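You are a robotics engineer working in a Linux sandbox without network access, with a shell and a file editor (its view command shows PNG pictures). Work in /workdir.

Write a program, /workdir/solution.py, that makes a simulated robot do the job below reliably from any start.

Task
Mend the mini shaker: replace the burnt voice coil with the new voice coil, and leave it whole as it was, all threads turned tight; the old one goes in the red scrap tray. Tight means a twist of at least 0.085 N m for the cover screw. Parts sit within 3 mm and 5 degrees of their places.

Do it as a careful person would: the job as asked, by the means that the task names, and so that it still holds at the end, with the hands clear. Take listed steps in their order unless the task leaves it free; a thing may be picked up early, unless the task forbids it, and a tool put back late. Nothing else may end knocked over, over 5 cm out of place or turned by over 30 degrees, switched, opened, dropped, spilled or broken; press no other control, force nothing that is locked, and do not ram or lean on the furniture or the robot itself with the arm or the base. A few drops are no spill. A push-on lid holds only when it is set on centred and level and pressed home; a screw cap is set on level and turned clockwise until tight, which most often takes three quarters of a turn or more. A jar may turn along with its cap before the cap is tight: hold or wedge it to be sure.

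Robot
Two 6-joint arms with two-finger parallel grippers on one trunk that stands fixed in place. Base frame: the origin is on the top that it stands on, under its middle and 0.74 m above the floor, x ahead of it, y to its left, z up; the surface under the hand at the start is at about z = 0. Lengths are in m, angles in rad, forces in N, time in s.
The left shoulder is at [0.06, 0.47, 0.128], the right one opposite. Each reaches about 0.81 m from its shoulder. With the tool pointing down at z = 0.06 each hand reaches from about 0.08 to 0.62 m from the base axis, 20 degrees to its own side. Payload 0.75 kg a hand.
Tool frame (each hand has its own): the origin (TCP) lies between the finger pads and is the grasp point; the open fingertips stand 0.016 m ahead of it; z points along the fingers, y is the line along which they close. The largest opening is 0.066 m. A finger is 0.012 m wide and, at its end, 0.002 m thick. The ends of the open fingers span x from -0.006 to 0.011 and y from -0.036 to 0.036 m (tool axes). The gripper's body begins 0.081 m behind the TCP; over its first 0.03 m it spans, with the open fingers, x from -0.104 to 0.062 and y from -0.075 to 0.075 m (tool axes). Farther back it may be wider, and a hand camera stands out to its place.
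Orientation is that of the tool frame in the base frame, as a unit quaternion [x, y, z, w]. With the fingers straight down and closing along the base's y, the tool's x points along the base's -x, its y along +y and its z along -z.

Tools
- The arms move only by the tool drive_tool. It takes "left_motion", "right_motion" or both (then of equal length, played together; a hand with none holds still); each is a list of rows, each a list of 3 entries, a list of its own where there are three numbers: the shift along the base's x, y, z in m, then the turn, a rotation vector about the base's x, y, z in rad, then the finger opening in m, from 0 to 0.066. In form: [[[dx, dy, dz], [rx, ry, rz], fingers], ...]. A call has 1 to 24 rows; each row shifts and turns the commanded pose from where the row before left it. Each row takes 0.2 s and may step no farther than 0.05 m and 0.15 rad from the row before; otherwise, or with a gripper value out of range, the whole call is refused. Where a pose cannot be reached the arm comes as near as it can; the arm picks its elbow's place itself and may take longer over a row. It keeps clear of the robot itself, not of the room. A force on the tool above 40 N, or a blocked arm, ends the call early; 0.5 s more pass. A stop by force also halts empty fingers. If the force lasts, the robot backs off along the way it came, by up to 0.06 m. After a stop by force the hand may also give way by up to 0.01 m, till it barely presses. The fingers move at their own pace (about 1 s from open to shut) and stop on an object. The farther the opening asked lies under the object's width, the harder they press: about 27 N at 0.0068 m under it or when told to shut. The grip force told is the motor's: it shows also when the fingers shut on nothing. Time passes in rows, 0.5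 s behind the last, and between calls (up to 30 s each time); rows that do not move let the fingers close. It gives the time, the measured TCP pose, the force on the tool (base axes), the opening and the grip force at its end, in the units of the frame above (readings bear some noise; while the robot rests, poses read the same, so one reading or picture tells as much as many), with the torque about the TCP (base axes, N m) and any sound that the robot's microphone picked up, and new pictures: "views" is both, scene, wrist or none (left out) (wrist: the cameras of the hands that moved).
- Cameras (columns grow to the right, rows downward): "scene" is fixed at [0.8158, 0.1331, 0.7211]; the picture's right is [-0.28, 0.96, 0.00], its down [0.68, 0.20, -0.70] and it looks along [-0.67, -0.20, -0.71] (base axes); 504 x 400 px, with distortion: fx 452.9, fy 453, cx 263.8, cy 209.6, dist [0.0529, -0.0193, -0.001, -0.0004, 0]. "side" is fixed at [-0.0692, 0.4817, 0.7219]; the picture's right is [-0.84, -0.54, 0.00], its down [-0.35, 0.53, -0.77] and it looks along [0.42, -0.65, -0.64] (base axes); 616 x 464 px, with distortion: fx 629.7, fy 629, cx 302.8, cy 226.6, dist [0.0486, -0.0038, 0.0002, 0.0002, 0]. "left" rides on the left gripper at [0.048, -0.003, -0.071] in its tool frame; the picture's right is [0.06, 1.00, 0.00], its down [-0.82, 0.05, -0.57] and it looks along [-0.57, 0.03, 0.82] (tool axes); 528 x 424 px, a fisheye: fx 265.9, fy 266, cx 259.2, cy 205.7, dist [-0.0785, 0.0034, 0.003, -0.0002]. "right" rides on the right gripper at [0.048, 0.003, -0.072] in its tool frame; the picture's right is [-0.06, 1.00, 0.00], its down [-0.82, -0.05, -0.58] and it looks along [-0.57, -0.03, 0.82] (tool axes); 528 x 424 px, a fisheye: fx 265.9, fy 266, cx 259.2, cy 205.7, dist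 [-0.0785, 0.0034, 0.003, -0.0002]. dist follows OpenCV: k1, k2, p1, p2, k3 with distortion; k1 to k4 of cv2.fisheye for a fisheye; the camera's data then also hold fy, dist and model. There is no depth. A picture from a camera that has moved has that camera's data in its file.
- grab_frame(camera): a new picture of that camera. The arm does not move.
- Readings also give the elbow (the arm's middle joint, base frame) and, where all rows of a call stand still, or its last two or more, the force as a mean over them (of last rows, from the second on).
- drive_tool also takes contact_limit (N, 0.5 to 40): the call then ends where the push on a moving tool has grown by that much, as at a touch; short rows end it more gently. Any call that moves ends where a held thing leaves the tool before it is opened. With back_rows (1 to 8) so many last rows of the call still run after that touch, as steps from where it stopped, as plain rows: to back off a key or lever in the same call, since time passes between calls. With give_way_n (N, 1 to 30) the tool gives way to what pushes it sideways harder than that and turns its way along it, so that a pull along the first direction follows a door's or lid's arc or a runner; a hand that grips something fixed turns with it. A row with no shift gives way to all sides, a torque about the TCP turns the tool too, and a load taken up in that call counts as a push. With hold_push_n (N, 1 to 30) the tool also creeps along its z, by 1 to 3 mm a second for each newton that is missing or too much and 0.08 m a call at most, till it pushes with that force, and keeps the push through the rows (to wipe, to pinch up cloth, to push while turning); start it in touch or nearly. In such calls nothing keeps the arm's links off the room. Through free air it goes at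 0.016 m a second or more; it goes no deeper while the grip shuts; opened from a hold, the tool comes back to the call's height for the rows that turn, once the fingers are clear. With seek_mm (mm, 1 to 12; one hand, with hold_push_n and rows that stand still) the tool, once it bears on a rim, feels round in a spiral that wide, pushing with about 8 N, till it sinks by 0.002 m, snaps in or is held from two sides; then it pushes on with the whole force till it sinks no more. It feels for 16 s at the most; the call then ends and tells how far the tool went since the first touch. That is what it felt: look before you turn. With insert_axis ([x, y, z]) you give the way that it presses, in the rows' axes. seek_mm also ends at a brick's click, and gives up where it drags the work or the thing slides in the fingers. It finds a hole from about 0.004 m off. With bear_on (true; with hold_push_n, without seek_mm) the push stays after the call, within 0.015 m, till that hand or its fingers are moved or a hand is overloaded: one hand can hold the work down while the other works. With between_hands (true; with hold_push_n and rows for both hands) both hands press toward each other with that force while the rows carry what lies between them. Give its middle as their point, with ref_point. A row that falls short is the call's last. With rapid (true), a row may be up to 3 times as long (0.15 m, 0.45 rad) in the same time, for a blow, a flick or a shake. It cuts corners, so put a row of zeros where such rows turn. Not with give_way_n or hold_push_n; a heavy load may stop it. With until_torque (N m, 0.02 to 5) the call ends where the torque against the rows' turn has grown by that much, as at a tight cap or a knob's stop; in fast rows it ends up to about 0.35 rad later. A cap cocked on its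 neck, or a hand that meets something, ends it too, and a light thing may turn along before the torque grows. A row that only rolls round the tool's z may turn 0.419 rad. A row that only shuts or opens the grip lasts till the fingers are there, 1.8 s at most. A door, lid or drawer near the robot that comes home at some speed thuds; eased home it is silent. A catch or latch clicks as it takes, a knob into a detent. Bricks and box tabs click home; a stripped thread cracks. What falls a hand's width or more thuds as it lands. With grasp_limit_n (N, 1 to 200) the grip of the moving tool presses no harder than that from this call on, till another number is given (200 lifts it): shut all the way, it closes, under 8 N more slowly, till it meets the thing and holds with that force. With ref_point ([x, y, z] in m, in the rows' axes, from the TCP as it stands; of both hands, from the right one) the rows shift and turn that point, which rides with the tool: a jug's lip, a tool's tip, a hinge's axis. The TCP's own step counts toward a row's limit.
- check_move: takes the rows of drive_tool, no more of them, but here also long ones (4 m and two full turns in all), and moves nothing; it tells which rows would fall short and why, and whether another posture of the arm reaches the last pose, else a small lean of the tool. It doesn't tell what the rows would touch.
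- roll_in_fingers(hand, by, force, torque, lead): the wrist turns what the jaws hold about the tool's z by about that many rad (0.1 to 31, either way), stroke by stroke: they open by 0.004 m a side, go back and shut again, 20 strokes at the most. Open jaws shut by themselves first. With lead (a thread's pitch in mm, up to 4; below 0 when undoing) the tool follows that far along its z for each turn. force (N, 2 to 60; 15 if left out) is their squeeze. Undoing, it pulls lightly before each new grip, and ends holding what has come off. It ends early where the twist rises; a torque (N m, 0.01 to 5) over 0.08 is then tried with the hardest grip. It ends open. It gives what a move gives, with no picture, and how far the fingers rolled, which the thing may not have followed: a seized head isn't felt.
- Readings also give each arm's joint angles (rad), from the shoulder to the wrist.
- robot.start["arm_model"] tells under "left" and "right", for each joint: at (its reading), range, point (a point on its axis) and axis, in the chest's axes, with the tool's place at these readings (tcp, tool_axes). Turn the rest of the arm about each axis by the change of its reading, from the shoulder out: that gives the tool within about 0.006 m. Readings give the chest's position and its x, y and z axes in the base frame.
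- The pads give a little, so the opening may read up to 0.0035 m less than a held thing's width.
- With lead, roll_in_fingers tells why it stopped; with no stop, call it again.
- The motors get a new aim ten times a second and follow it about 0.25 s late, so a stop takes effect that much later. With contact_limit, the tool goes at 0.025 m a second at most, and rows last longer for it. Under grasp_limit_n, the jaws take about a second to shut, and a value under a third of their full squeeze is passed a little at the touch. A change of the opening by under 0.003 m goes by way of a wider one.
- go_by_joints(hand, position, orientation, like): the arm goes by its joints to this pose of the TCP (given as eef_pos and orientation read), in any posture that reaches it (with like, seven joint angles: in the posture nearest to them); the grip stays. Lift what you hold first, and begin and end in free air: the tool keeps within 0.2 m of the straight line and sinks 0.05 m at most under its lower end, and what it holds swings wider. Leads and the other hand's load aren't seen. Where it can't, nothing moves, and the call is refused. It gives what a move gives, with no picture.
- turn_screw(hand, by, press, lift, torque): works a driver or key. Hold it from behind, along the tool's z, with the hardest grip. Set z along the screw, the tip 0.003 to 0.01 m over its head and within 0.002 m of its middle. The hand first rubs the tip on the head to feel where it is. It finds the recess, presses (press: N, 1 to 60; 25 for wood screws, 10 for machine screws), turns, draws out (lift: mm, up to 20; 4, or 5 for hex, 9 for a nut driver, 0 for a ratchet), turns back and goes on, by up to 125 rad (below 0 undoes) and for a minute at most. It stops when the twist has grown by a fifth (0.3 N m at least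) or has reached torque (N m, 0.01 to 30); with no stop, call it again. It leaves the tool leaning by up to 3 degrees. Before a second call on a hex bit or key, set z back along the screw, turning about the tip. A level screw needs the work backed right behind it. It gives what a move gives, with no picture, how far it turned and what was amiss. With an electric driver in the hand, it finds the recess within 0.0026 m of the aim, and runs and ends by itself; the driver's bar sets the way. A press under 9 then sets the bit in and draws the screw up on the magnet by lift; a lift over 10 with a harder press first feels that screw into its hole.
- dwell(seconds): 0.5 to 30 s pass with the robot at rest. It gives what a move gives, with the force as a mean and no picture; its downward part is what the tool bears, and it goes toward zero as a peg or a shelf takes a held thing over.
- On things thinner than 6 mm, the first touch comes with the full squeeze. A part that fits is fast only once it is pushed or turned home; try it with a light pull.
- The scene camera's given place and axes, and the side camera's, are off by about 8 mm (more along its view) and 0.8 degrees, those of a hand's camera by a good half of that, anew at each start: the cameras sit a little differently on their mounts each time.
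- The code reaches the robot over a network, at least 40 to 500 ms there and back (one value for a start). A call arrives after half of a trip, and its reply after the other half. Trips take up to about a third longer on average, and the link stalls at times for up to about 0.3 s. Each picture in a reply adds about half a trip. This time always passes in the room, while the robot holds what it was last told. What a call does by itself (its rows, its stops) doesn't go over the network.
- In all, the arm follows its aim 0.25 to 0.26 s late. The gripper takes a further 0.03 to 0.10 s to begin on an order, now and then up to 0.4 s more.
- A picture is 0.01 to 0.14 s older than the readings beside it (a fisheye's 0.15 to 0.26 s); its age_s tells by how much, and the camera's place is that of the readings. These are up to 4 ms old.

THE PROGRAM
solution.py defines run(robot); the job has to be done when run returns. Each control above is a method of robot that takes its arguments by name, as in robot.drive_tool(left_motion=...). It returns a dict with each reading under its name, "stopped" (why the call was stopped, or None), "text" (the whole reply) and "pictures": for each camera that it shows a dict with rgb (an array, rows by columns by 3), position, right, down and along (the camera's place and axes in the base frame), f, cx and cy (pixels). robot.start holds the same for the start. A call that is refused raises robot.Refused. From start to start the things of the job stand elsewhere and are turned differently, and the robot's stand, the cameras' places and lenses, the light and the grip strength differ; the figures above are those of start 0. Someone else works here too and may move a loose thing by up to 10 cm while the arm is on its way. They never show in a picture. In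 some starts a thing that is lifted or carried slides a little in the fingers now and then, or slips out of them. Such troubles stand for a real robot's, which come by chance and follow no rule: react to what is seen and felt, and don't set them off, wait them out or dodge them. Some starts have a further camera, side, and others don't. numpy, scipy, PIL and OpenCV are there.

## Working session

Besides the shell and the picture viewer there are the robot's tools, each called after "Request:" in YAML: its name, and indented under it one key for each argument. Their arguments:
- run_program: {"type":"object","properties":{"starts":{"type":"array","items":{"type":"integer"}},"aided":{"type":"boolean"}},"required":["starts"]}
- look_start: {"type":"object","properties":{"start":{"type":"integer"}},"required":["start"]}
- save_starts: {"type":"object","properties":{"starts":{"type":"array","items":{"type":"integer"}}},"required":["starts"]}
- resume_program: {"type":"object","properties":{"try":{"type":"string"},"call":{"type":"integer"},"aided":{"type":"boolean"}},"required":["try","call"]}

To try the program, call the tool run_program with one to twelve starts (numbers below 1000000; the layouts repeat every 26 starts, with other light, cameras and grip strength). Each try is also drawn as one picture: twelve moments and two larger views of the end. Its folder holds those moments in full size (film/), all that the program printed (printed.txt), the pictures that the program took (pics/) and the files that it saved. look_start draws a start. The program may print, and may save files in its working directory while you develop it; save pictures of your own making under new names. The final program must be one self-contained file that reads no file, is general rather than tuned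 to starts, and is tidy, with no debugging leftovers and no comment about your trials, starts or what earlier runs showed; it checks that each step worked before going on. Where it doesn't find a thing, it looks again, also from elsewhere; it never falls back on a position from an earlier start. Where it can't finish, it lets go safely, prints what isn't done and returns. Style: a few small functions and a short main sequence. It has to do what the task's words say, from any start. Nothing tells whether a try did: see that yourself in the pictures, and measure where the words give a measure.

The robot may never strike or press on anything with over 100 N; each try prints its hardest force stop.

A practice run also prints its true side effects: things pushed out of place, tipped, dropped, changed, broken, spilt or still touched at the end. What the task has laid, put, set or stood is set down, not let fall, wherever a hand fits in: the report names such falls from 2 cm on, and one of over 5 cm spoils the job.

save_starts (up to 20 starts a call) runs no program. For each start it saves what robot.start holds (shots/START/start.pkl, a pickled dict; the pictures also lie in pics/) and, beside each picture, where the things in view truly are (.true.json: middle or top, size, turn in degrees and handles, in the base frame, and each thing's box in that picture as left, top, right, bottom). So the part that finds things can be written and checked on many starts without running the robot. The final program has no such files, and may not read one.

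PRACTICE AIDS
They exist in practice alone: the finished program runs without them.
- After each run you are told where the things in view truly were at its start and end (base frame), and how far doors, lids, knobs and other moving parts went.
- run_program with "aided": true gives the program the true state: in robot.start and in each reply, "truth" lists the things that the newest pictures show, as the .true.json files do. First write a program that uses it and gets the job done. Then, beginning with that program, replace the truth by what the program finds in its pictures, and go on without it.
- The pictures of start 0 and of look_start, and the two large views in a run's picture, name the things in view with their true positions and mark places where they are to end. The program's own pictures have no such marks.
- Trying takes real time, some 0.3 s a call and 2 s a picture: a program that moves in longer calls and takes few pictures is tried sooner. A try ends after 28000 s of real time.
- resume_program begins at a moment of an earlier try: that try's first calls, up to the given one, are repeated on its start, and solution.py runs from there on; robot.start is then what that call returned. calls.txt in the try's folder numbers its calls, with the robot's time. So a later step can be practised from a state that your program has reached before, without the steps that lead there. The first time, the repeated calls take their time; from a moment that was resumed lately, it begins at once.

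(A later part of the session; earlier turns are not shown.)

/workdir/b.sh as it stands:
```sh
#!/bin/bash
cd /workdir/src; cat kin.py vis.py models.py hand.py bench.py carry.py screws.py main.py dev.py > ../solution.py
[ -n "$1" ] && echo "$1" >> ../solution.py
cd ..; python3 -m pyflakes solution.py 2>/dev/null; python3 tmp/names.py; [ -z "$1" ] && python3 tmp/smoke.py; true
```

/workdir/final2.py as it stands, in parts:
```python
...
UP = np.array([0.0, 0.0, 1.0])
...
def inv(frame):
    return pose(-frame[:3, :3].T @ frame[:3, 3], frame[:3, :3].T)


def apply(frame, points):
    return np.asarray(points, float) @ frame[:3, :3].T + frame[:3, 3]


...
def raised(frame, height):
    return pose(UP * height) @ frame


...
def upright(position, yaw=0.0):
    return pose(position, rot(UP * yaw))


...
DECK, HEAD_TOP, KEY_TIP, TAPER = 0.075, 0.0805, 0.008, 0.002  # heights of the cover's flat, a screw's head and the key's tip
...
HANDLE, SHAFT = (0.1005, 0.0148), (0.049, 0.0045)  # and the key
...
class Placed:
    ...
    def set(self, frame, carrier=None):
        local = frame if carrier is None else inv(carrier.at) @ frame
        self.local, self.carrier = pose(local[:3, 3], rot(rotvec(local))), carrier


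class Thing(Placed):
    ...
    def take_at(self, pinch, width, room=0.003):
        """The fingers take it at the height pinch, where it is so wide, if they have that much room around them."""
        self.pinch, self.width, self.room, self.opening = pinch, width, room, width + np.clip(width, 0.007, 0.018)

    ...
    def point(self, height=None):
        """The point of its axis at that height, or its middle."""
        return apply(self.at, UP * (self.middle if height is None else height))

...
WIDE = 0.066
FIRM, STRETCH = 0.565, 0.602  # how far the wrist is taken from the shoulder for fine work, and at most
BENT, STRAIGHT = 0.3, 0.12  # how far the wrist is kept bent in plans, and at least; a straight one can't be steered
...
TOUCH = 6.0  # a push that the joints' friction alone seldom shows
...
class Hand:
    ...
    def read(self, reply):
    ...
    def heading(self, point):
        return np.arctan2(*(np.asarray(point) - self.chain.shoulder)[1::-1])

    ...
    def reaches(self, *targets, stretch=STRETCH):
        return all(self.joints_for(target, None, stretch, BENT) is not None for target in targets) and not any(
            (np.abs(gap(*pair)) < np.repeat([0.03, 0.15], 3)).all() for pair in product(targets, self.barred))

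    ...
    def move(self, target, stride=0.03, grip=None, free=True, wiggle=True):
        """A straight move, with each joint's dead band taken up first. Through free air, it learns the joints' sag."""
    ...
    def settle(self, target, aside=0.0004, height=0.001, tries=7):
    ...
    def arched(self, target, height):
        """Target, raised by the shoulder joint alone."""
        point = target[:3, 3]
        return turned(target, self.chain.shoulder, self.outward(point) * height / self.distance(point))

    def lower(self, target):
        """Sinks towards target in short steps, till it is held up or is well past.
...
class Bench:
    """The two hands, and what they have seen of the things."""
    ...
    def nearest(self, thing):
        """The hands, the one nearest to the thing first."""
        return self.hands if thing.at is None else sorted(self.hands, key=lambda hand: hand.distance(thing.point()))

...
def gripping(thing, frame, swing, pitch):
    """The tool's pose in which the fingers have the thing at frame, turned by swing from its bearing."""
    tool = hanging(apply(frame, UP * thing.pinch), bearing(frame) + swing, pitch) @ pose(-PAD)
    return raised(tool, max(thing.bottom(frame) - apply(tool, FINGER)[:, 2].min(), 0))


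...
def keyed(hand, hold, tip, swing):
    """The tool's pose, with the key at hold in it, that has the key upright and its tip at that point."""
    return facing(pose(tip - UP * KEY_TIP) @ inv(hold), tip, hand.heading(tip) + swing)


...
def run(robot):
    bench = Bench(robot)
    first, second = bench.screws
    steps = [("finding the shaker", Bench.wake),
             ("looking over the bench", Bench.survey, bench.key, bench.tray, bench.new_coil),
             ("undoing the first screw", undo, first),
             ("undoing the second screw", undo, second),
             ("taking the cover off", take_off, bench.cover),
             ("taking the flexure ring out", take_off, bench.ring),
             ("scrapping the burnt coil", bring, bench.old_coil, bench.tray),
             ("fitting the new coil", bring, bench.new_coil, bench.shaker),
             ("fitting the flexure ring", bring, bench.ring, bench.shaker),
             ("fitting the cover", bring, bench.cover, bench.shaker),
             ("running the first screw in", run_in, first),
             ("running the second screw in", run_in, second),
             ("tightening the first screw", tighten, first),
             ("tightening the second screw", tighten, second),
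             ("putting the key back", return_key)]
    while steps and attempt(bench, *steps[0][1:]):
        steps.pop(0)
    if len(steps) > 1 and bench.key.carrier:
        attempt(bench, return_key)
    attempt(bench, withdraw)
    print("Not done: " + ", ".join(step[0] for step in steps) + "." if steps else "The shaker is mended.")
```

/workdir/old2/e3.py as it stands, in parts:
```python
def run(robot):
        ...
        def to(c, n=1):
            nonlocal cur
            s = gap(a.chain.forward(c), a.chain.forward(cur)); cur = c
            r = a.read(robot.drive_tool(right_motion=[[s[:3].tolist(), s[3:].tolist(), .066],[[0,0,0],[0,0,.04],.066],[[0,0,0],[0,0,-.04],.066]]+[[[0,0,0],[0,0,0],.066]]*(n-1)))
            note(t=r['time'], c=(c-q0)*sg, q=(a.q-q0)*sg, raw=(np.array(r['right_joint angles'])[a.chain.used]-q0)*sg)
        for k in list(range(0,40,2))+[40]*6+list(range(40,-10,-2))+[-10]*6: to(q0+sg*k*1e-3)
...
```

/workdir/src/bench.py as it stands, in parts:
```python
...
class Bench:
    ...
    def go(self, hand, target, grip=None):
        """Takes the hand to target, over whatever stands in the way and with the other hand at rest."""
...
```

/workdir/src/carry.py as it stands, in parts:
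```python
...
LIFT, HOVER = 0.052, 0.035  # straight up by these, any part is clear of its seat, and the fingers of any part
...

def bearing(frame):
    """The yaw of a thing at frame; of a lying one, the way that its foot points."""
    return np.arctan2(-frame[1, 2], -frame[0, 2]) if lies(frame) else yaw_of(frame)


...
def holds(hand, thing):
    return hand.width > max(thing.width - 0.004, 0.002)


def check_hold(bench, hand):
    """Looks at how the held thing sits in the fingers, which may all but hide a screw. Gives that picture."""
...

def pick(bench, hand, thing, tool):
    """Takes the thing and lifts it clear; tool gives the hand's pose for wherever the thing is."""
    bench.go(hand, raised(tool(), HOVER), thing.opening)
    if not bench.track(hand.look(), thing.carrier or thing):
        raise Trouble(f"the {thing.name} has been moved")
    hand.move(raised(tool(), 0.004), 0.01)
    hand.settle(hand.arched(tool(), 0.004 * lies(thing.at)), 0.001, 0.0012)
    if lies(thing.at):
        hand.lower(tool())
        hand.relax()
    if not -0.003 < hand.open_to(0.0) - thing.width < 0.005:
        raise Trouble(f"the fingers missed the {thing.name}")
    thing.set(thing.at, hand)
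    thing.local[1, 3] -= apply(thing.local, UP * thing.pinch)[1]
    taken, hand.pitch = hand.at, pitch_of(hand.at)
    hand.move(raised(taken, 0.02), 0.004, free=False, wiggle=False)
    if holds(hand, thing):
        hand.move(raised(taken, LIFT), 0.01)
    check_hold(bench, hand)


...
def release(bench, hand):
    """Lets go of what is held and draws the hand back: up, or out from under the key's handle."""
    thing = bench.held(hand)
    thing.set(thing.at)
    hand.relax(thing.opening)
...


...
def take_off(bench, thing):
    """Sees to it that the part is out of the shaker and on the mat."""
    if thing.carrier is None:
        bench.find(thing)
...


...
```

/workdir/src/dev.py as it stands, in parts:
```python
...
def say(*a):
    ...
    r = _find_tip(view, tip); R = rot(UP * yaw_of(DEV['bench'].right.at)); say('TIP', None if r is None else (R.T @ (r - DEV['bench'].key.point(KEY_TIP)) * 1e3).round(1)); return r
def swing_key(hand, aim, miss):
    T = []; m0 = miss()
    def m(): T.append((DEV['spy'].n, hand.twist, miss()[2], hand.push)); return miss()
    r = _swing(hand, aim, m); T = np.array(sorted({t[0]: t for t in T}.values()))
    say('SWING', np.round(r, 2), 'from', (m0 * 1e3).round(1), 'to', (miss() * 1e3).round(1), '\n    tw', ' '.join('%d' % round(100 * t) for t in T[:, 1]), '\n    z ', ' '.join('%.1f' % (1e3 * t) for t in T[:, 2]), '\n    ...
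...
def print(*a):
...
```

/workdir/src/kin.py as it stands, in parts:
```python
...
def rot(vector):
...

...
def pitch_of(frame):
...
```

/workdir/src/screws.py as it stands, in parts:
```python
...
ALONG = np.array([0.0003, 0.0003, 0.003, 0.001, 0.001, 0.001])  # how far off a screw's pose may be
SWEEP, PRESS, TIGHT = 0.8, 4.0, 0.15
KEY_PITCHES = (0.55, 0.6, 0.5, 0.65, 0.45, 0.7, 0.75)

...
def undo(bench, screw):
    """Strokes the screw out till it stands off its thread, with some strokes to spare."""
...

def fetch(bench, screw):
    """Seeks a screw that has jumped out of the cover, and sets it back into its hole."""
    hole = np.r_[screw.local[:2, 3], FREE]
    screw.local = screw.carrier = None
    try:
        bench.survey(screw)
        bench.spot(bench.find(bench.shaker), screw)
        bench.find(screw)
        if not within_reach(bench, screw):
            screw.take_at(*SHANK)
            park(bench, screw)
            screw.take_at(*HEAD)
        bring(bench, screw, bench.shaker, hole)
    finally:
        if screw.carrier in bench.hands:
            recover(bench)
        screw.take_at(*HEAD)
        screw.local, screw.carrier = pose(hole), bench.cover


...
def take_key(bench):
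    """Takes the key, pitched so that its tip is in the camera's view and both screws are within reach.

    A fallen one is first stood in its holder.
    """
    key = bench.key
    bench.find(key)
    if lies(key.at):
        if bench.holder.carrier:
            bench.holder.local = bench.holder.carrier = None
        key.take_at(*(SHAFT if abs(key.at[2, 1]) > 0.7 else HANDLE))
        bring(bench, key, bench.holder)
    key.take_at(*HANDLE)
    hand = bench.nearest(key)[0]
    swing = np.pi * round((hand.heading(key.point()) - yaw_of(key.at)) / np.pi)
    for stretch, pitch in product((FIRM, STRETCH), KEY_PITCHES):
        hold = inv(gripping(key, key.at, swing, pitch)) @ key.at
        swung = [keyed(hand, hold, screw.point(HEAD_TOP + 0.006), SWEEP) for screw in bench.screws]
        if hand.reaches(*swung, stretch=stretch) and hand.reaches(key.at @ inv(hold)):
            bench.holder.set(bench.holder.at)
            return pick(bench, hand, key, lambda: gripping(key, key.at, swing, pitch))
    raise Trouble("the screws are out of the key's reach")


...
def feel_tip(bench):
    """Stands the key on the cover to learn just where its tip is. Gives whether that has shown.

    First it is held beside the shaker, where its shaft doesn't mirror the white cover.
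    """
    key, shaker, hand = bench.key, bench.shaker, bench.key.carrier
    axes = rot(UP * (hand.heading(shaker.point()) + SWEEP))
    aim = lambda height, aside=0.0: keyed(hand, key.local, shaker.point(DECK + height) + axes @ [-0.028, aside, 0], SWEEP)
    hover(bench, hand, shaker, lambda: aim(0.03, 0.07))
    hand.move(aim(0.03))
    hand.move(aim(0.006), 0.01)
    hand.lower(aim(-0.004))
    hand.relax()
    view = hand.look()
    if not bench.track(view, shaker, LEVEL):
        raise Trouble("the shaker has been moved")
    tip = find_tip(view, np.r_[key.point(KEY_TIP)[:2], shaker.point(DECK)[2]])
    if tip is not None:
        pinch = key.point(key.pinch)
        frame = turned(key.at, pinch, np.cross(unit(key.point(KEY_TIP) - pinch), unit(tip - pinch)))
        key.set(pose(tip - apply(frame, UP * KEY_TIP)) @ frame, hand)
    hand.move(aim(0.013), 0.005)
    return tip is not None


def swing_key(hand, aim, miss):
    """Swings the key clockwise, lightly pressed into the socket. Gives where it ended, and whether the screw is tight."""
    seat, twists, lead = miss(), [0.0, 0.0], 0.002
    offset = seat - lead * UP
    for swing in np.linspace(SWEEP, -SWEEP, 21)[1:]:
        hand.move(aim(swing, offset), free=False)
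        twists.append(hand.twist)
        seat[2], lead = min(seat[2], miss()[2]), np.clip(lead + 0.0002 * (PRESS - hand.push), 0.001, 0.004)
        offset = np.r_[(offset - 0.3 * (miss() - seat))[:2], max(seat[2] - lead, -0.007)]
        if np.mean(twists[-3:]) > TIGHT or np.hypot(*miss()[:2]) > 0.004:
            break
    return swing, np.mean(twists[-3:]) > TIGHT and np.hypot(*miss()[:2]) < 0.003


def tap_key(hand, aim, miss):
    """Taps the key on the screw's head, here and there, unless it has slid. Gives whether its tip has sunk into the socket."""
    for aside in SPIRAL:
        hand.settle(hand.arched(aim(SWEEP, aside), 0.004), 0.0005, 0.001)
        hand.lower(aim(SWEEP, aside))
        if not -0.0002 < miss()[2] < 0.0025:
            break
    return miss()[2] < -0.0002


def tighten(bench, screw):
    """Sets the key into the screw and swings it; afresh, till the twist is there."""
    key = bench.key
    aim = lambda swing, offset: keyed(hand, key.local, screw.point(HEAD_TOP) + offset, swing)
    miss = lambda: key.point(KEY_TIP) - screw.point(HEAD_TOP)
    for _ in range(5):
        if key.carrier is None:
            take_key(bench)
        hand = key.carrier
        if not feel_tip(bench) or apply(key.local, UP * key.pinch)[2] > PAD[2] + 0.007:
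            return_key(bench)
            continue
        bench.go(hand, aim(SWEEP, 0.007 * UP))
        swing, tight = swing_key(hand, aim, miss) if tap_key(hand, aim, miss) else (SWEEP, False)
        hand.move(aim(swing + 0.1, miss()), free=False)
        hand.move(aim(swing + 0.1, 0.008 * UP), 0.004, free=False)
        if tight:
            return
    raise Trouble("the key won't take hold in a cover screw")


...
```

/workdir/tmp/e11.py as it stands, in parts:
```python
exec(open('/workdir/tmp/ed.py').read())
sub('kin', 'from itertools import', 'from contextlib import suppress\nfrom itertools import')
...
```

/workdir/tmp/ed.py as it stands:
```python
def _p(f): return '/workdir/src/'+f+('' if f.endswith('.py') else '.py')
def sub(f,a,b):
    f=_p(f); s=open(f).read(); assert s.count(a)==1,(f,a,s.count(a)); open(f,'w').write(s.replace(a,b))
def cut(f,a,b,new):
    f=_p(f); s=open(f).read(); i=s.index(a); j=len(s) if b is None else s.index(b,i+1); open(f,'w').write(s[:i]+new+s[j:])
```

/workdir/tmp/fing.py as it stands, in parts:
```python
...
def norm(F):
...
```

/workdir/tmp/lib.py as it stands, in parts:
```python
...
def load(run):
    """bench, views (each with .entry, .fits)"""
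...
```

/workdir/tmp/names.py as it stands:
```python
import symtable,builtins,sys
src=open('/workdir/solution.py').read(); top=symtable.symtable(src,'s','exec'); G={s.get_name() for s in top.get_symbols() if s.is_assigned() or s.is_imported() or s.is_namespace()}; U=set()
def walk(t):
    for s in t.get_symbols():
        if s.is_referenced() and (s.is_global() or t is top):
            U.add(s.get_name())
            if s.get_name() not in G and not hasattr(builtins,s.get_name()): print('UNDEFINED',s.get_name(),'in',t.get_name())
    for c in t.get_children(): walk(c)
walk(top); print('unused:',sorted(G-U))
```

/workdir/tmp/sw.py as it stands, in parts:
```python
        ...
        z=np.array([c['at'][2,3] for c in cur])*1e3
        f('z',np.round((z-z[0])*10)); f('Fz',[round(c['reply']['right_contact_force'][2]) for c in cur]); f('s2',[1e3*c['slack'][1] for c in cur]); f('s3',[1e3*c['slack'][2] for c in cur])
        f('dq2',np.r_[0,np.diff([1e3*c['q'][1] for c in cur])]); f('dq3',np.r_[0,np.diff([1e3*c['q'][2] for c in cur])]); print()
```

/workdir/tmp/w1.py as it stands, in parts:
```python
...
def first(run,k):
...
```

```bash
cd /workdir; tail -32 src/dev.py | cut -c1-260; cat >> tmp/keyreach.py <<'E'
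E
python3 - <<'E'
import pickle,numpy as np
exec(open('/workdir/final2.py').read())
class R: pass
r=R(); r.start=pickle.load(open('/workdir/shots/11/start.pkl','rb')); b=Bench(r)
b.shaker.set(upright([.318,.087,0],np.radians(93))); key=b.key; kat=upright([.305,-.265,0],0); key.set(raised(kat,.059-apply(kat,UP*key.middle)[2])); key.take_at(*HANDLE)
hand=b.nearest(key)[0]; swing=0
for pitch in (.55,.65,.75,.85):
    hold=inv(gripping(key,key.at,swing,pitch))@key.at
    print(pitch,[round(1e3*max(np.linalg.norm(apply(keyed(hand,hold,sc.point(HEAD_TOP+.007),s),hand.wrist)-hand.chain.shoulder) for sc in b.screws)) for s in (.8,.7,.6,.5,0,-.5,-.6,-.7,-.8)])
E
python3 - <<'E'
import pickle,re,glob,numpy as np
P=[]
for d in sorted(glob.glob('/workdir/runs/05[6-8]_start*')):
    by={e['n']:e for e in pickle.load(open(d+'/log.pkl','rb')) if 'reply' in e}
    for m in re.finditer(r'\[(\d+) \d+\] pick (.*?) -> None',open(d+'/say.txt').read()):
        n=int(m[1]); e=by[n-1]; P.append((e['reply'][e['side']+'_contact_force'][2],m[2],d[-12:]))
print(sorted(P)[:6])
E
```

```text
def omit(*ks): DEV['omit'] = ks
def last(k): DEV['last'] = k
def resume(run_dir, k, call=None, fix=None):
    """goes on with step k from the state kept in that run"""
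    def main(robot):
        now = robot.start; b = back(robot, f'/workdir/runs/{run_dir}/state_{k}.pkl'); DEV['skip'] = k
        if call:
            DEV['base'] = call
            for h in b.hands: h.read(now); h.grip = h.width
            b.busy.jump(b.busy.q + b.busy.sag)
        if fix: fix(b)
        real = globals()['Bench']
        class Same:
            wake, survey = real.wake, real.survey
            def __new__(cls, robot): globals()['Bench'] = real; return b
        globals()['Bench'] = Same; _run(robot)
    return dev(main)
run = dev(_run)
def drop_key():
    real = feel_tip
    def once(bench):
        globals()['feel_tip'] = real; hand = bench.key.carrier; spot = next(free_spots(bench, bench.key, [hand]))
        bench.go(hand, keyed(hand, bench.key.local, spot + 0.03 * UP, 0.0)); say('DROP at', spot); hand.open_to(0.03); hand.open_to(0.0); raise Trouble('dropped on purpose')
    globals()['feel_tip'] = once
def by_start(table, default):
    def run(robot):
        for name, setup in table.items():
            st = _pk.load(open(f'/workdir/runs/{name}/state_1.pkl', 'rb'))['start']
            if np.allclose(st['pictures']['scene']['position'], robot.start['pictures']['scene']['position']): setup(); break
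        else: default()
        dev(_run)(robot)
    return run
0.55 [628, 621, 614, 608, 594, 608, 614, 621, 628]
0.65 [615, 606, 597, 590, 573, 590, 597, 606, 615]
0.75 [601, 591, 581, 573, 553, 573, 581, 591, 601]
0.85 [589, 577, 566, 557, 534, 557, 566, 577, 589]
[(-25.0, 'cover', '058_start200'), (-8.4, 'cover', '056_start161'), (-7.9, 'cover', '057_start186'), (-7.9, 'cover', '057_start202'), (-7.7, 'cover', '058_start165'), (-7.6, 'new coil', '057_start184')]
```

```bash
cd /workdir; cp -r src old8; python3 - <<'E'
import pickle,numpy as np
by={e['n']:e for e in pickle.load(open('runs/058_start200/log.pkl','rb')) if 'reply' in e}
for n in list(range(162,168))+list(range(170,177)):
    e=by[n]; r=e['reply']; print(n,e.get('who',[''])[:2],r['time'],r['right_gripper_width'],r['right_contact_force'],r['right_wrist_torque'],round(r['right_joint angles'][-1],2),(e['at'][:3,3]*1e3).round(1) if 'at' in e else '')
exec(open('tmp/ed.py').read())
sub('carry','''def bearing(frame):''','''class Stuck(Trouble):
    pass


def bearing(frame):''')
sub('carry','''    thing.set(thing.at, hand)
    thing.local[1, 3] -= apply(thing.local, UP * thing.pinch)[1]
    taken, hand.pitch = hand.at, pitch_of(hand.at)
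    hand.move(raised(taken, 0.02), 0.004, free=False, wiggle=False)
    if holds(hand, thing):
        hand.move(raised(taken, LIFT), 0.01)
    check_hold(bench, hand)
''','''    lift(bench, hand, thing)
    check_hold(bench, hand)
''')
sub('carry','''def pick(bench, hand, thing, tool):''','''def lift(bench, hand, thing):
    """Lifts what the fingers have shut on, gently at first. A part that the shaker holds fast is let down again."""
    local, carrier = thing.local, thing.carrier
    taken, hand.pitch = hand.at, pitch_of(hand.at)
    thing.set(thing.at, hand)
    thing.local[1, 3] -= apply(thing.local, UP * thing.pinch)[1]
    fast = lambda: carrier is bench.shaker and hand.push < -2 * TOUCH
    hand.move(raised(taken, 0.02), 0.004, free=False, wiggle=False)
    if holds(hand, thing) and not fast():
        hand.move(raised(taken, LIFT), 0.01)
    if fast():
        hand.lower(taken)
        release(bench, hand)
        thing.local, thing.carrier = local, carrier
        raise Stuck(f"the {thing.name} is held fast")


def pick(bench, hand, thing, tool):''')
sub('screws','''def fetch(bench, screw):''','''def uncover(bench):
    """Takes the cover off, with the loose screws in it. If one still holds, both are undone afresh."""
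    try:
        take_off(bench, bench.cover)
    except Stuck:
        for screw in bench.screws:
            undo(bench, screw)
        raise


def fetch(bench, screw):''')
sub('main','''("taking the cover off", take_off, bench.cover),''','''("taking the cover off", uncover),''')
sub('screws','''SWEEP, PRESS, TIGHT = 0.8, 4.0, 0.15
''','''SWEEPS = (0.8, 0.7, 0.6)  # how far the key is swung to each side; less far towards the end of the arm's reach
PRESS, TIGHT = 4.0, 0.15
''')
sub('screws','''    for stretch, pitch in product((FIRM, STRETCH), KEY_PITCHES):
''','''    firm, far = product([FIRM], SWEEPS[:1], KEY_PITCHES), product([STRETCH], SWEEPS[-1:], KEY_PITCHES[::-1])
    for stretch, sweep, pitch in chain(firm, far):
''')
sub('screws','''screw.point(HEAD_TOP + 0.006), SWEEP) for''','''screw.point(HEAD_TOP + 0.006), sweep) for''')
sub('screws','''    key, shaker, hand = bench.key, bench.shaker, bench.key.carrier
    axes = rot(UP * (hand.heading(shaker.point()) + SWEEP))
''','''    key, shaker, hand, swing = bench.key, bench.shaker, bench.key.carrier, SWEEPS[0]
    axes = rot(UP * (hand.heading(shaker.point()) + swing))
''')
sub('screws','''axes @ [-0.028, aside, 0], SWEEP)''','''axes @ [-0.028, aside, 0], swing)''')
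sub('screws','def swing_key(hand, aim, miss):','def swing_key(hand, aim, miss, sweep):')
sub('screws','np.linspace(SWEEP, -SWEEP, 21)[1:]','np.arange(sweep, -sweep - 0.01, -0.08)[1:]')
sub('screws','def tap_key(hand, aim, miss):','def tap_key(hand, aim, miss, swing):')
sub('screws','hand.settle(hand.arched(aim(SWEEP, aside), 0.004), 0.0005, 0.001)\n        hand.lower(aim(SWEEP, aside))','hand.settle(hand.arched(aim(swing, aside), 0.004), 0.0005, 0.001)\n        hand.lower(aim(swing, aside))')
sub('screws','''        bench.go(hand, aim(SWEEP, 0.007 * UP))
        swing, tight = swing_key(hand, aim, miss) if tap_key(hand, aim, miss) else (SWEEP, False)
''','''        sweep = next((sweep for sweep in SWEEPS if hand.reaches(aim(sweep, 0.007 * UP), stretch=EASY)), SWEEPS[-1])
        bench.go(hand, aim(sweep, 0.007 * UP))
        swing, tight = swing_key(hand, aim, miss, sweep) if tap_key(hand, aim, miss, sweep) else (sweep, False)
''')
sub('hand','''FIRM, STRETCH = 0.565, 0.602  # how far the wrist is taken from the shoulder for fine work, and at most''','''FIRM, EASY, STRETCH = 0.565, 0.585, 0.602  # how far the wrist is taken from the shoulder: at best, at need, and at most''')
E
grep -n "SWEEP\b" src/*.py; grep -n "swing_key\|tap_key" src/dev.py | cut -c1-220; grep -n "def set" -A6 src/models.py src/bench.py | head -24
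```

```text
162 ['roll', 'face'] 306.4 0.0177 [0.7, 0.6, -0.2] [-0.14, 0.05, 0.07] 2.7 [411.4 -94.5 100.5]
163 ['move', 'settle'] 308.0 0.0177 [0.5, 1.9, 2.7] [-0.13, 0.27, -0.06] 2.71 [410.5 -93.9  96. ]
164 ['trim', 'settle'] 309.4 0.0177 [-3.5, -4.2, -3.2] [0.15, -0.22, -0.01] 2.71 [410.  -94.   95.9]
165 ['open_to', 'stroke'] 310.6 0.0085 [-4.4, -3.8, 0.0] [0.14, -0.24, -0.01] 2.71 [409.5 -94.1  96.1]
166 ['roll', 'stroke'] 314.2 0.0085 [1.7, 1.9, 1.3] [-0.03, -0.06, 0.0] -2.69 [407.9 -91.8  97.9]
167 ['open_to', 'stroke'] 315.9 0.0177 [3.8, 3.3, 0.5] [0.04, 0.08, 0.01] -2.69 [408.1 -92.2  96.7]
170 ['roll', 'face'] 321.0 0.0177 [-2.4, -2.2, -1.5] [0.2, -0.27, -0.05] 2.7 [411.2 -93.8  97.8]
171 ['trim', 'settle'] 322.4 0.0177 [-2.1, -2.9, -2.7] [0.13, -0.19, 0.02] 2.71 [410.6 -93.9  97.8]
172 ['trim', 'settle'] 323.8 0.0177 [-0.7, -1.3, -1.2] [-0.06, -0.08, -0.01] 2.7 [409.6 -94.   99. ]
173 ['open_to', 'stroke'] 324.9 0.0085 [-1.8, -0.4, -0.2] [-0.08, -0.05, 0.04] 2.7 [409.6 -93.9  99.1]
174 ['roll', 'stroke'] 328.5 0.0078 [4.1, 4.3, 0.4] [-0.03, 0.11, -0.02] -2.69 [408.2 -91.9  99.4]
175 ['open_to', 'stroke'] 330.1 0.0177 [5.8, 6.4, 2.0] [-0.28, 0.12, 0.01] -2.7 [407.8 -91.6  98.2]
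176 ['move', 'undo'] 332.3 0.0177 [1.6, 2.3, -4.8] [0.17, -0.19, -0.01] -2.69 [408.8 -89.2 130.1]
src/t6.py:9:    bench.go(hand, aim(-SWEEP, 0.02 * UP)); look(FRESH)
src/t6.py:11:        for swing in np.linspace(-SWEEP, SWEEP, 11):
src/t6.py:15:        hand.settle(aim(SWEEP, aside + 0.002 * UP), 0.0005, 0.001)
src/t6.py:18:        for swing in np.linspace(SWEEP, -SWEEP, 21):
src/t7.py:6:    b.go(hand, aim(0.02, SWEEP))
src/t7.py:8:        hand.move(aim(.02, SWEEP)); hand.settle(aim(.02, SWEEP)); R = []; S = []
src/t7.py:10:        for swing in np.linspace(SWEEP, -SWEEP, 17)[1:]:
82:for _n in ('plan', 'gauge', 'sits', 'pick', 'sink', 'tighten', 'recover', 'lay_out', 'fetch', 'set_down', 'tap_key'): _wrap(_n)
83:_swing = swing_key
87:def swing_key(hand, aim, miss):
src/models.py:89:    def set(self, frame, carrier=None):
src/models.py-90-        local = frame if carrier is None else inv(carrier.at) @ frame
src/models.py-91-        self.local, self.carrier = pose(local[:3, 3], rot(rotvec(local))), carrier
src/models.py-92-
src/models.py-93-
src/models.py-94-class Thing(Placed):
src/models.py-95-    """foot and top are heights in its model; it looks the same after a turn by period (0: after any turn).
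```

```bash
cd /workdir; sed -n 83,92p src/dev.py | cut -c1-250; python3 - <<'E'
import pickle,glob,numpy as np,collections
R=[]
for d in sorted(glob.glob('/workdir/runs/05[6-8]_start*')):
    by={e['n']:e for e in pickle.load(open(d+'/log.pkl','rb')) if 'reply' in e}
    for n,e in by.items():
        w=e.get('who',[])
        if w[:2]==['roll','stroke'] and not e['reply'].get('stopped'):
            s=e['side']; a,b=by[n-1]['reply'],e['reply']
            def sc(r):
                T=[t for t in r.get('truth',[]) if t['name']=='cover screw' and 'centre' in t]
                return min(T,key=lambda t:np.hypot(*(np.array(t['centre'][:2])-r[s+'_eef_pos'][:2]))) if T else None
            A,B=sc(a),sc(b)
            if not A or not B: continue
            und='undo' in w; t=((B['yaw']-A['yaw'])*(1 if und else -1))%360
            R.append((und,round((b[s+'_gripper_width']-a[s+'_gripper_width'])*1e3,1),round(t),round(A['centre'][2]*1e3),a[s+'_gripper_width'],d[-3:],n))
for und in (True,False):
    X=[r for r in R if r[0]==und]; print(und,len(X),sorted(collections.Counter(r[1] for r in X).items()))
    print('  odd turn',[r[1:] for r in X if not 270<r[2]<325 and r[3]>71][:30])
    print('  narrow',[r[1:] for r in X if r[1]<-0.35 and r[3]>71][:20])
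E
```

```text
_swing = swing_key
_find_tip = find_tip
def find_tip(view, tip):
    r = _find_tip(view, tip); R = rot(UP * yaw_of(DEV['bench'].right.at)); say('TIP', None if r is None else (R.T @ (r - DEV['bench'].key.point(KEY_TIP)) * 1e3).round(1)); return r
def swing_key(hand, aim, miss):
    T = []; m0 = miss()
    def m(): T.append((DEV['spy'].n, hand.twist, miss()[2], hand.push)); return miss()
    r = _swing(hand, aim, m); T = np.array(sorted({t[0]: t for t in T}.values()))
    say('SWING', np.round(r, 2), 'from', (m0 * 1e3).round(1), 'to', (miss() * 1e3).round(1), '\n    tw', ' '.join('%d' % round(100 * t) for t in T[:, 1]), '\n    z ', ' '.join('%.1f' % (1e3 * t) for t in T[:, 2]), '\n    F ', ' '.join('%d' % round(t)
_lower = Hand.lower
True 505 [(-1.0, 4), (-0.9, 7), (-0.8, 14), (-0.7, 7), (-0.6, 2), (-0.5, 1), (-0.4, 20), (-0.3, 26), (-0.2, 48), (-0.1, 24), (0.0, 339), (0.1, 9), (0.2, 3), (0.3, 1)]
  odd turn [(0.0, 62, 77, 0.0087, '159', 207), (-0.4, 359, 76, 0.0087, '159', 214), (-0.1, 2, 76, 0.0084, '181', 142), (-1.0, 325, 76, 0.0086, '177', 156), (-0.7, 351, 77, 0.0085, '200', 174)]
  narrow [(-0.9, 292, 75, 0.0085, '159', 180), (-0.4, 359, 76, 0.0087, '159', 214), (-0.8, 302, 72, 0.0085, '161', 167), (-0.4, 300, 74, 0.0084, '167', 190), (-0.4, 304, 76, 0.0088, '167', 206), (-0.8, 293, 76, 0.0084, '167', 213), (-0.8, 295, 73, 0.0083, '168', 89), (-0.8, 291, 75, 0.0083, '168', 115), (-0.4, 306, 74, 0.0085, '180', 101), (-0.4, 304, 76, 0.0089, '180', 113), (-0.4, 306, 74, 0.0085, '180', 185), (-0.4, 304, 76, 0.0089, '180', 197), (-0.4, 300, 76, 0.0089, '181', 108), (-0.8, 292, 75, 0.0084, '181', 104), (-0.9, 298, 74, 0.0087, '183', 211), (-0.7, 302, 75, 0.0085, '183', 224), (-0.8, 292, 74, 0.0086, '184', 183), (-0.8, 302, 75, 0.0084, '186', 105), (-0.9, 292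, 75, 0.0085, '186', 191), (-0.7, 296, 75, 0.0083, '198', 191)]
False 424 [(-8.4, 2), (-7.6, 1), (-3.5, 1), (-2.8, 1), (-1.3, 2), (-1.2, 2), (-1.1, 2), (-1.0, 6), (-0.9, 4), (-0.8, 11), (-0.7, 7), (-0.6, 4), (-0.5, 4), (-0.4, 14), (-0.3, 21), (-0.2, 36), (-0.1, 24), (0.0, 242), (0.1, 5), (0.2, 5), (0.3, 12), (0.4, 9), (0.5, 2), (0.7, 2), (0.8, 3), (0.9, 1), (1.0, 1)]
  odd turn [(-0.3, 326, 72, 0.0081, '180', 517), (-0.7, 325, 76, 0.0083, '198', 562), (-0.8, 325, 76, 0.0086, '202', 566)]
  narrow [(-0.7, 318, 75, 0.0083, '159', 741), (-0.4, 301, 72, 0.0087, '159', 836), (-0.8, 292, 73, 0.0085, '161', 495), (-0.7, 299, 74, 0.0086, '161', 559), (-0.8, 295, 73, 0.0088, '167', 541), (-0.8, 293, 75, 0.0084, '167', 611), (-0.4, 305, 74, 0.008, '167', 634), (-0.8, 320, 77, 0.0085, '168', 476), (-0.5, 307, 72, 0.008, '168', 520), (-0.8, 293, 72, 0.0084, '171', 614), (-1.3, 287, 73, 0.0089, '177', 740), (-0.4, 305, 76, 0.0089, '180', 477), (-0.4, 305, 76, 0.0089, '180', 553), (-1.3, 289, 73, 0.0089, '181', 946), (-0.5, 303, 72, 0.0084, '181', 954), (-0.6, 299, 73, 0.0086, '184', 876), (-0.6, 297, 72, 0.0086, '184', 954), (-1.1, 293, 74, 0.0087, '186', 580), (-0.7, 325, 76, 0.0083, '198', 562), (-0.4, 304, 75, 0.0083, '198', 570)]
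```

```bash
cd /workdir; sed -i 's/^def swing_key(hand, aim, miss):/def swing_key(hand, aim, miss, sweep):/; s/r = _swing(hand, aim, m);/say("SWEEP", sweep); r = _swing(hand, aim, m, sweep);/' src/dev.py; sed -n 93,104p src/dev.py | cut -c1-220; cat tmp/chk.txt | head -30; ./b.sh "last(4)
def run(robot):
    if robot.start['time'] < 700: resume('058_start200', 4)(robot)
    else: last(99); resume('058_start167', 12)(robot)"; sed -n '660,661p' runs/058_start167/calls.txt
```

```text
def _lowered(self, target, *a, **k):
    m = mm(gap(self.at, target)); r = _lower(self, target, *a, **k); say('lowered from', m[:3], 'miss', mm(gap(self.at, target))[:3], 'F %d' % self.push); return r
Hand.lower = _lowered
_attempt = attempt
def print(*a):
    say('PRINT', *a)
    if not str(a[0]).startswith('Trouble'): _print(*a)
    else: say('   in', __import__('sys').exc_info()[0].__name__.replace('Trouble', ''), ' > '.join(f.name for f in _tb.extract_tb(__import__('sys').exc_info()[2]) if f.name not in ('g', 'attempt', '_driven', '_lowered'))
def attempt(bench, step, *things):
    DEV['step'] = k = DEV.get('step', -1) + 1
    if k < DEV.get('skip', 0) or k in DEV.get('omit', ()) or k > DEV.get('last', 99) and step is not withdraw: return True
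    say('STEP', k, step.__name__); r = _attempt(bench, step, *things)
_wd = withdraw
def withdraw(bench):
    if not DEV.get('checked'):
        DEV['checked'] = 1; bench.find(bench.shaker); say('CHECK begins')
        for screw in bench.screws:
            try:
                hand = approach(bench, screw); gauge(bench, hand, screw); stroke(hand, screw, STROKE); say('CHECK stroke whole')
            except Trouble as t: say('CHECK stroke', t)
            recover(bench)
        bench.find(bench.shaker); say('CHECK ends')
    _wd(bench)
unused: ['DOWEL_Y', 'by_start', 'drop_key', 'omit', 'truth']
660 975.3 s drive_tool
661 979.3 s drive_tool
```

Request:
resume_program:
  try: "058_start200"
  call: 277
  aided: true

```text
start 200: the program ran to its end; ended at 764 s after 146 calls; force stops 0; side effects: none; picture: runs/059_start200/film.png
truly, at the start (base frame, m): mini shaker body middle [0.394, -0.131, 0.038], turned -113.0 degrees; new voice coil middle [0.276, 0.032, 0.031], turned 0.0 degrees; flexure ring middle [0.394, -0.131, 0.072], turned -113.0 degrees; shaker cover middle [0.394, -0.131, 0.079], turned -113.0 degrees; cover screw middle [0.411, -0.09, 0.07], turned -113.0 degrees; cover screw middle [0.377, -0.171, 0.07], turned -113.0 degrees; burnt voice coil middle [0.394, -0.131, 0.074], turned -113.0 degrees; red scrap tray top [0.39, 0.211, 0.004], turned -91.0 degrees; red scrap tray middle [0.39, 0.211, 0.015], turned -91.0 degrees; t-handle hex key middle [0.401, -0.368, 0.059], turned 5.0 degrees; shaker leaflet middle [0.603, -0.033, 0.133], turned -88.0 degrees; spares board middle [0.377, -0.329, 0.02], turned -85.0 degrees; blue shop towel middle [0.35, 0.438, 0.016], its own corners [[0.361, 0.476, 0.001], [0.429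, 0.432, 0.019], [0.403, 0.453, 0.019], [0.229, 0.484, 0.001]], 29% lying open; red shop towel middle [0.62, 0.306, 0.023], its own corners [[0.692, 0.294, 0.011], [0.677, 0.224, 0.001], [0.648, 0.249, 0.02], [0.576, 0.405, 0.001]], 21% lying open
truly, at the end (base frame, m): mini shaker body middle [0.394, -0.128, 0.038], turned -115.0 degrees; new voice coil middle [0.276, 0.032, 0.031], turned 0.0 degrees; flexure ring middle [0.394, -0.128, 0.072], turned -115.0 degrees; shaker cover middle [0.216, -0.189, 0.012], turned -119.0 degrees; cover screw middle [0.238, -0.149, 0.011], turned 86.0 degrees; cover screw middle [0.195, -0.226, 0.011], turned 113.0 degrees; burnt voice coil middle [0.394, -0.127, 0.074], turned -115.0 degrees; red scrap tray top [0.39, 0.211, 0.004], turned -91.0 degrees; t-handle hex key middle [0.401, -0.368, 0.059], turned 5.0 degrees; blue shop towel middle [0.35, 0.438, 0.016], its own corners [[0.361, 0.476, 0.001], [0.429, 0.432, 0.019], [0.403, 0.453, 0.019], [0.229, 0.484, 0.001]], 29% lying open; red plug middle [0.219, -0.572, 0.007], turned 90.0 degrees; spares board middle [0.377, -0.329, 0.02], turned -85.0 degrees; yellow plug middle [0.219, -0.596, 0.007], turned 90.0 degrees; green plug middle [0.219, -0.62, 0.007], turned 90.0 degrees; blue plug middle [0.219, -0.64, 0.007], turned -90.0 degrees; red scrap tray middle [0.39, 0.211, 0.015], turned -91.0 degrees
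The shaker is mended.
```

```bash
cd /workdir; grep -vE "  fit " runs/059_start200/say.txt | cut -c1-150 | head -40
```

```text
[0 0] STEP 4 uncover
[0 0] plan cover -> ('right', array([0., 0.]), 'to', array([ 220., -205.,  -67.]), 'yaw 59')
[17 545] lowered from [-1.1 -1.2  9.8] miss [-0.5  0.3  7.2] F 6
[27 558] gauge cover screw -> 0.002948378889055355
[36 575] gauge cover screw -> 0.005834864110399409
[49 597] gauge cover screw -> 0.006023539687512322
[62 618] gauge cover screw -> 0.005602173031020197
[83 656] gauge cover screw -> 0.005870386554768042
[90 670] gauge cover screw -> 0.005664159705755683
[97 683] gauge cover screw -> 0.006280582207586009
[105 697] PRINT Trouble: the cover is held fast.
[105 697]    in Stuck uncover > take_off > park > <genexpr> > transfer > pick > lift
[108 702] recover -> None
[108 702] plan cover -> ('right', array([0., 0.]), 'to', array([ 215., -190.,  -67.]), 'yaw 61')
[121 726] pick cover -> None
[136 749] lowered from [0.7 1.4 3.9] miss [0.5 0.8 0.3] F 6
[138 750] sink cover -> None
[141 753] sits cover -> True
[141 753] KEPT 5 418
[141 753] STEP 15 withdraw
[144 759] recover -> None
[146 764] PRINT The shaker is mended.
[146 764] END cpu 7
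```

```bash
cd /workdir; python3 - <<'E'
exec(open('tmp/ed.py').read())
sub('carry','''        hand.lower(taken)
        release(bench, hand)''','''        hand.move(taken, 0.004, free=False)
        release(bench, hand)''')
E
./b.sh "omit(2,3,4,5,6,7,8,9,10,11)"
```

```text
unused: ['DOWEL_Y', 'by_start', 'drop_key', 'last', 'resume', 'truth']
```

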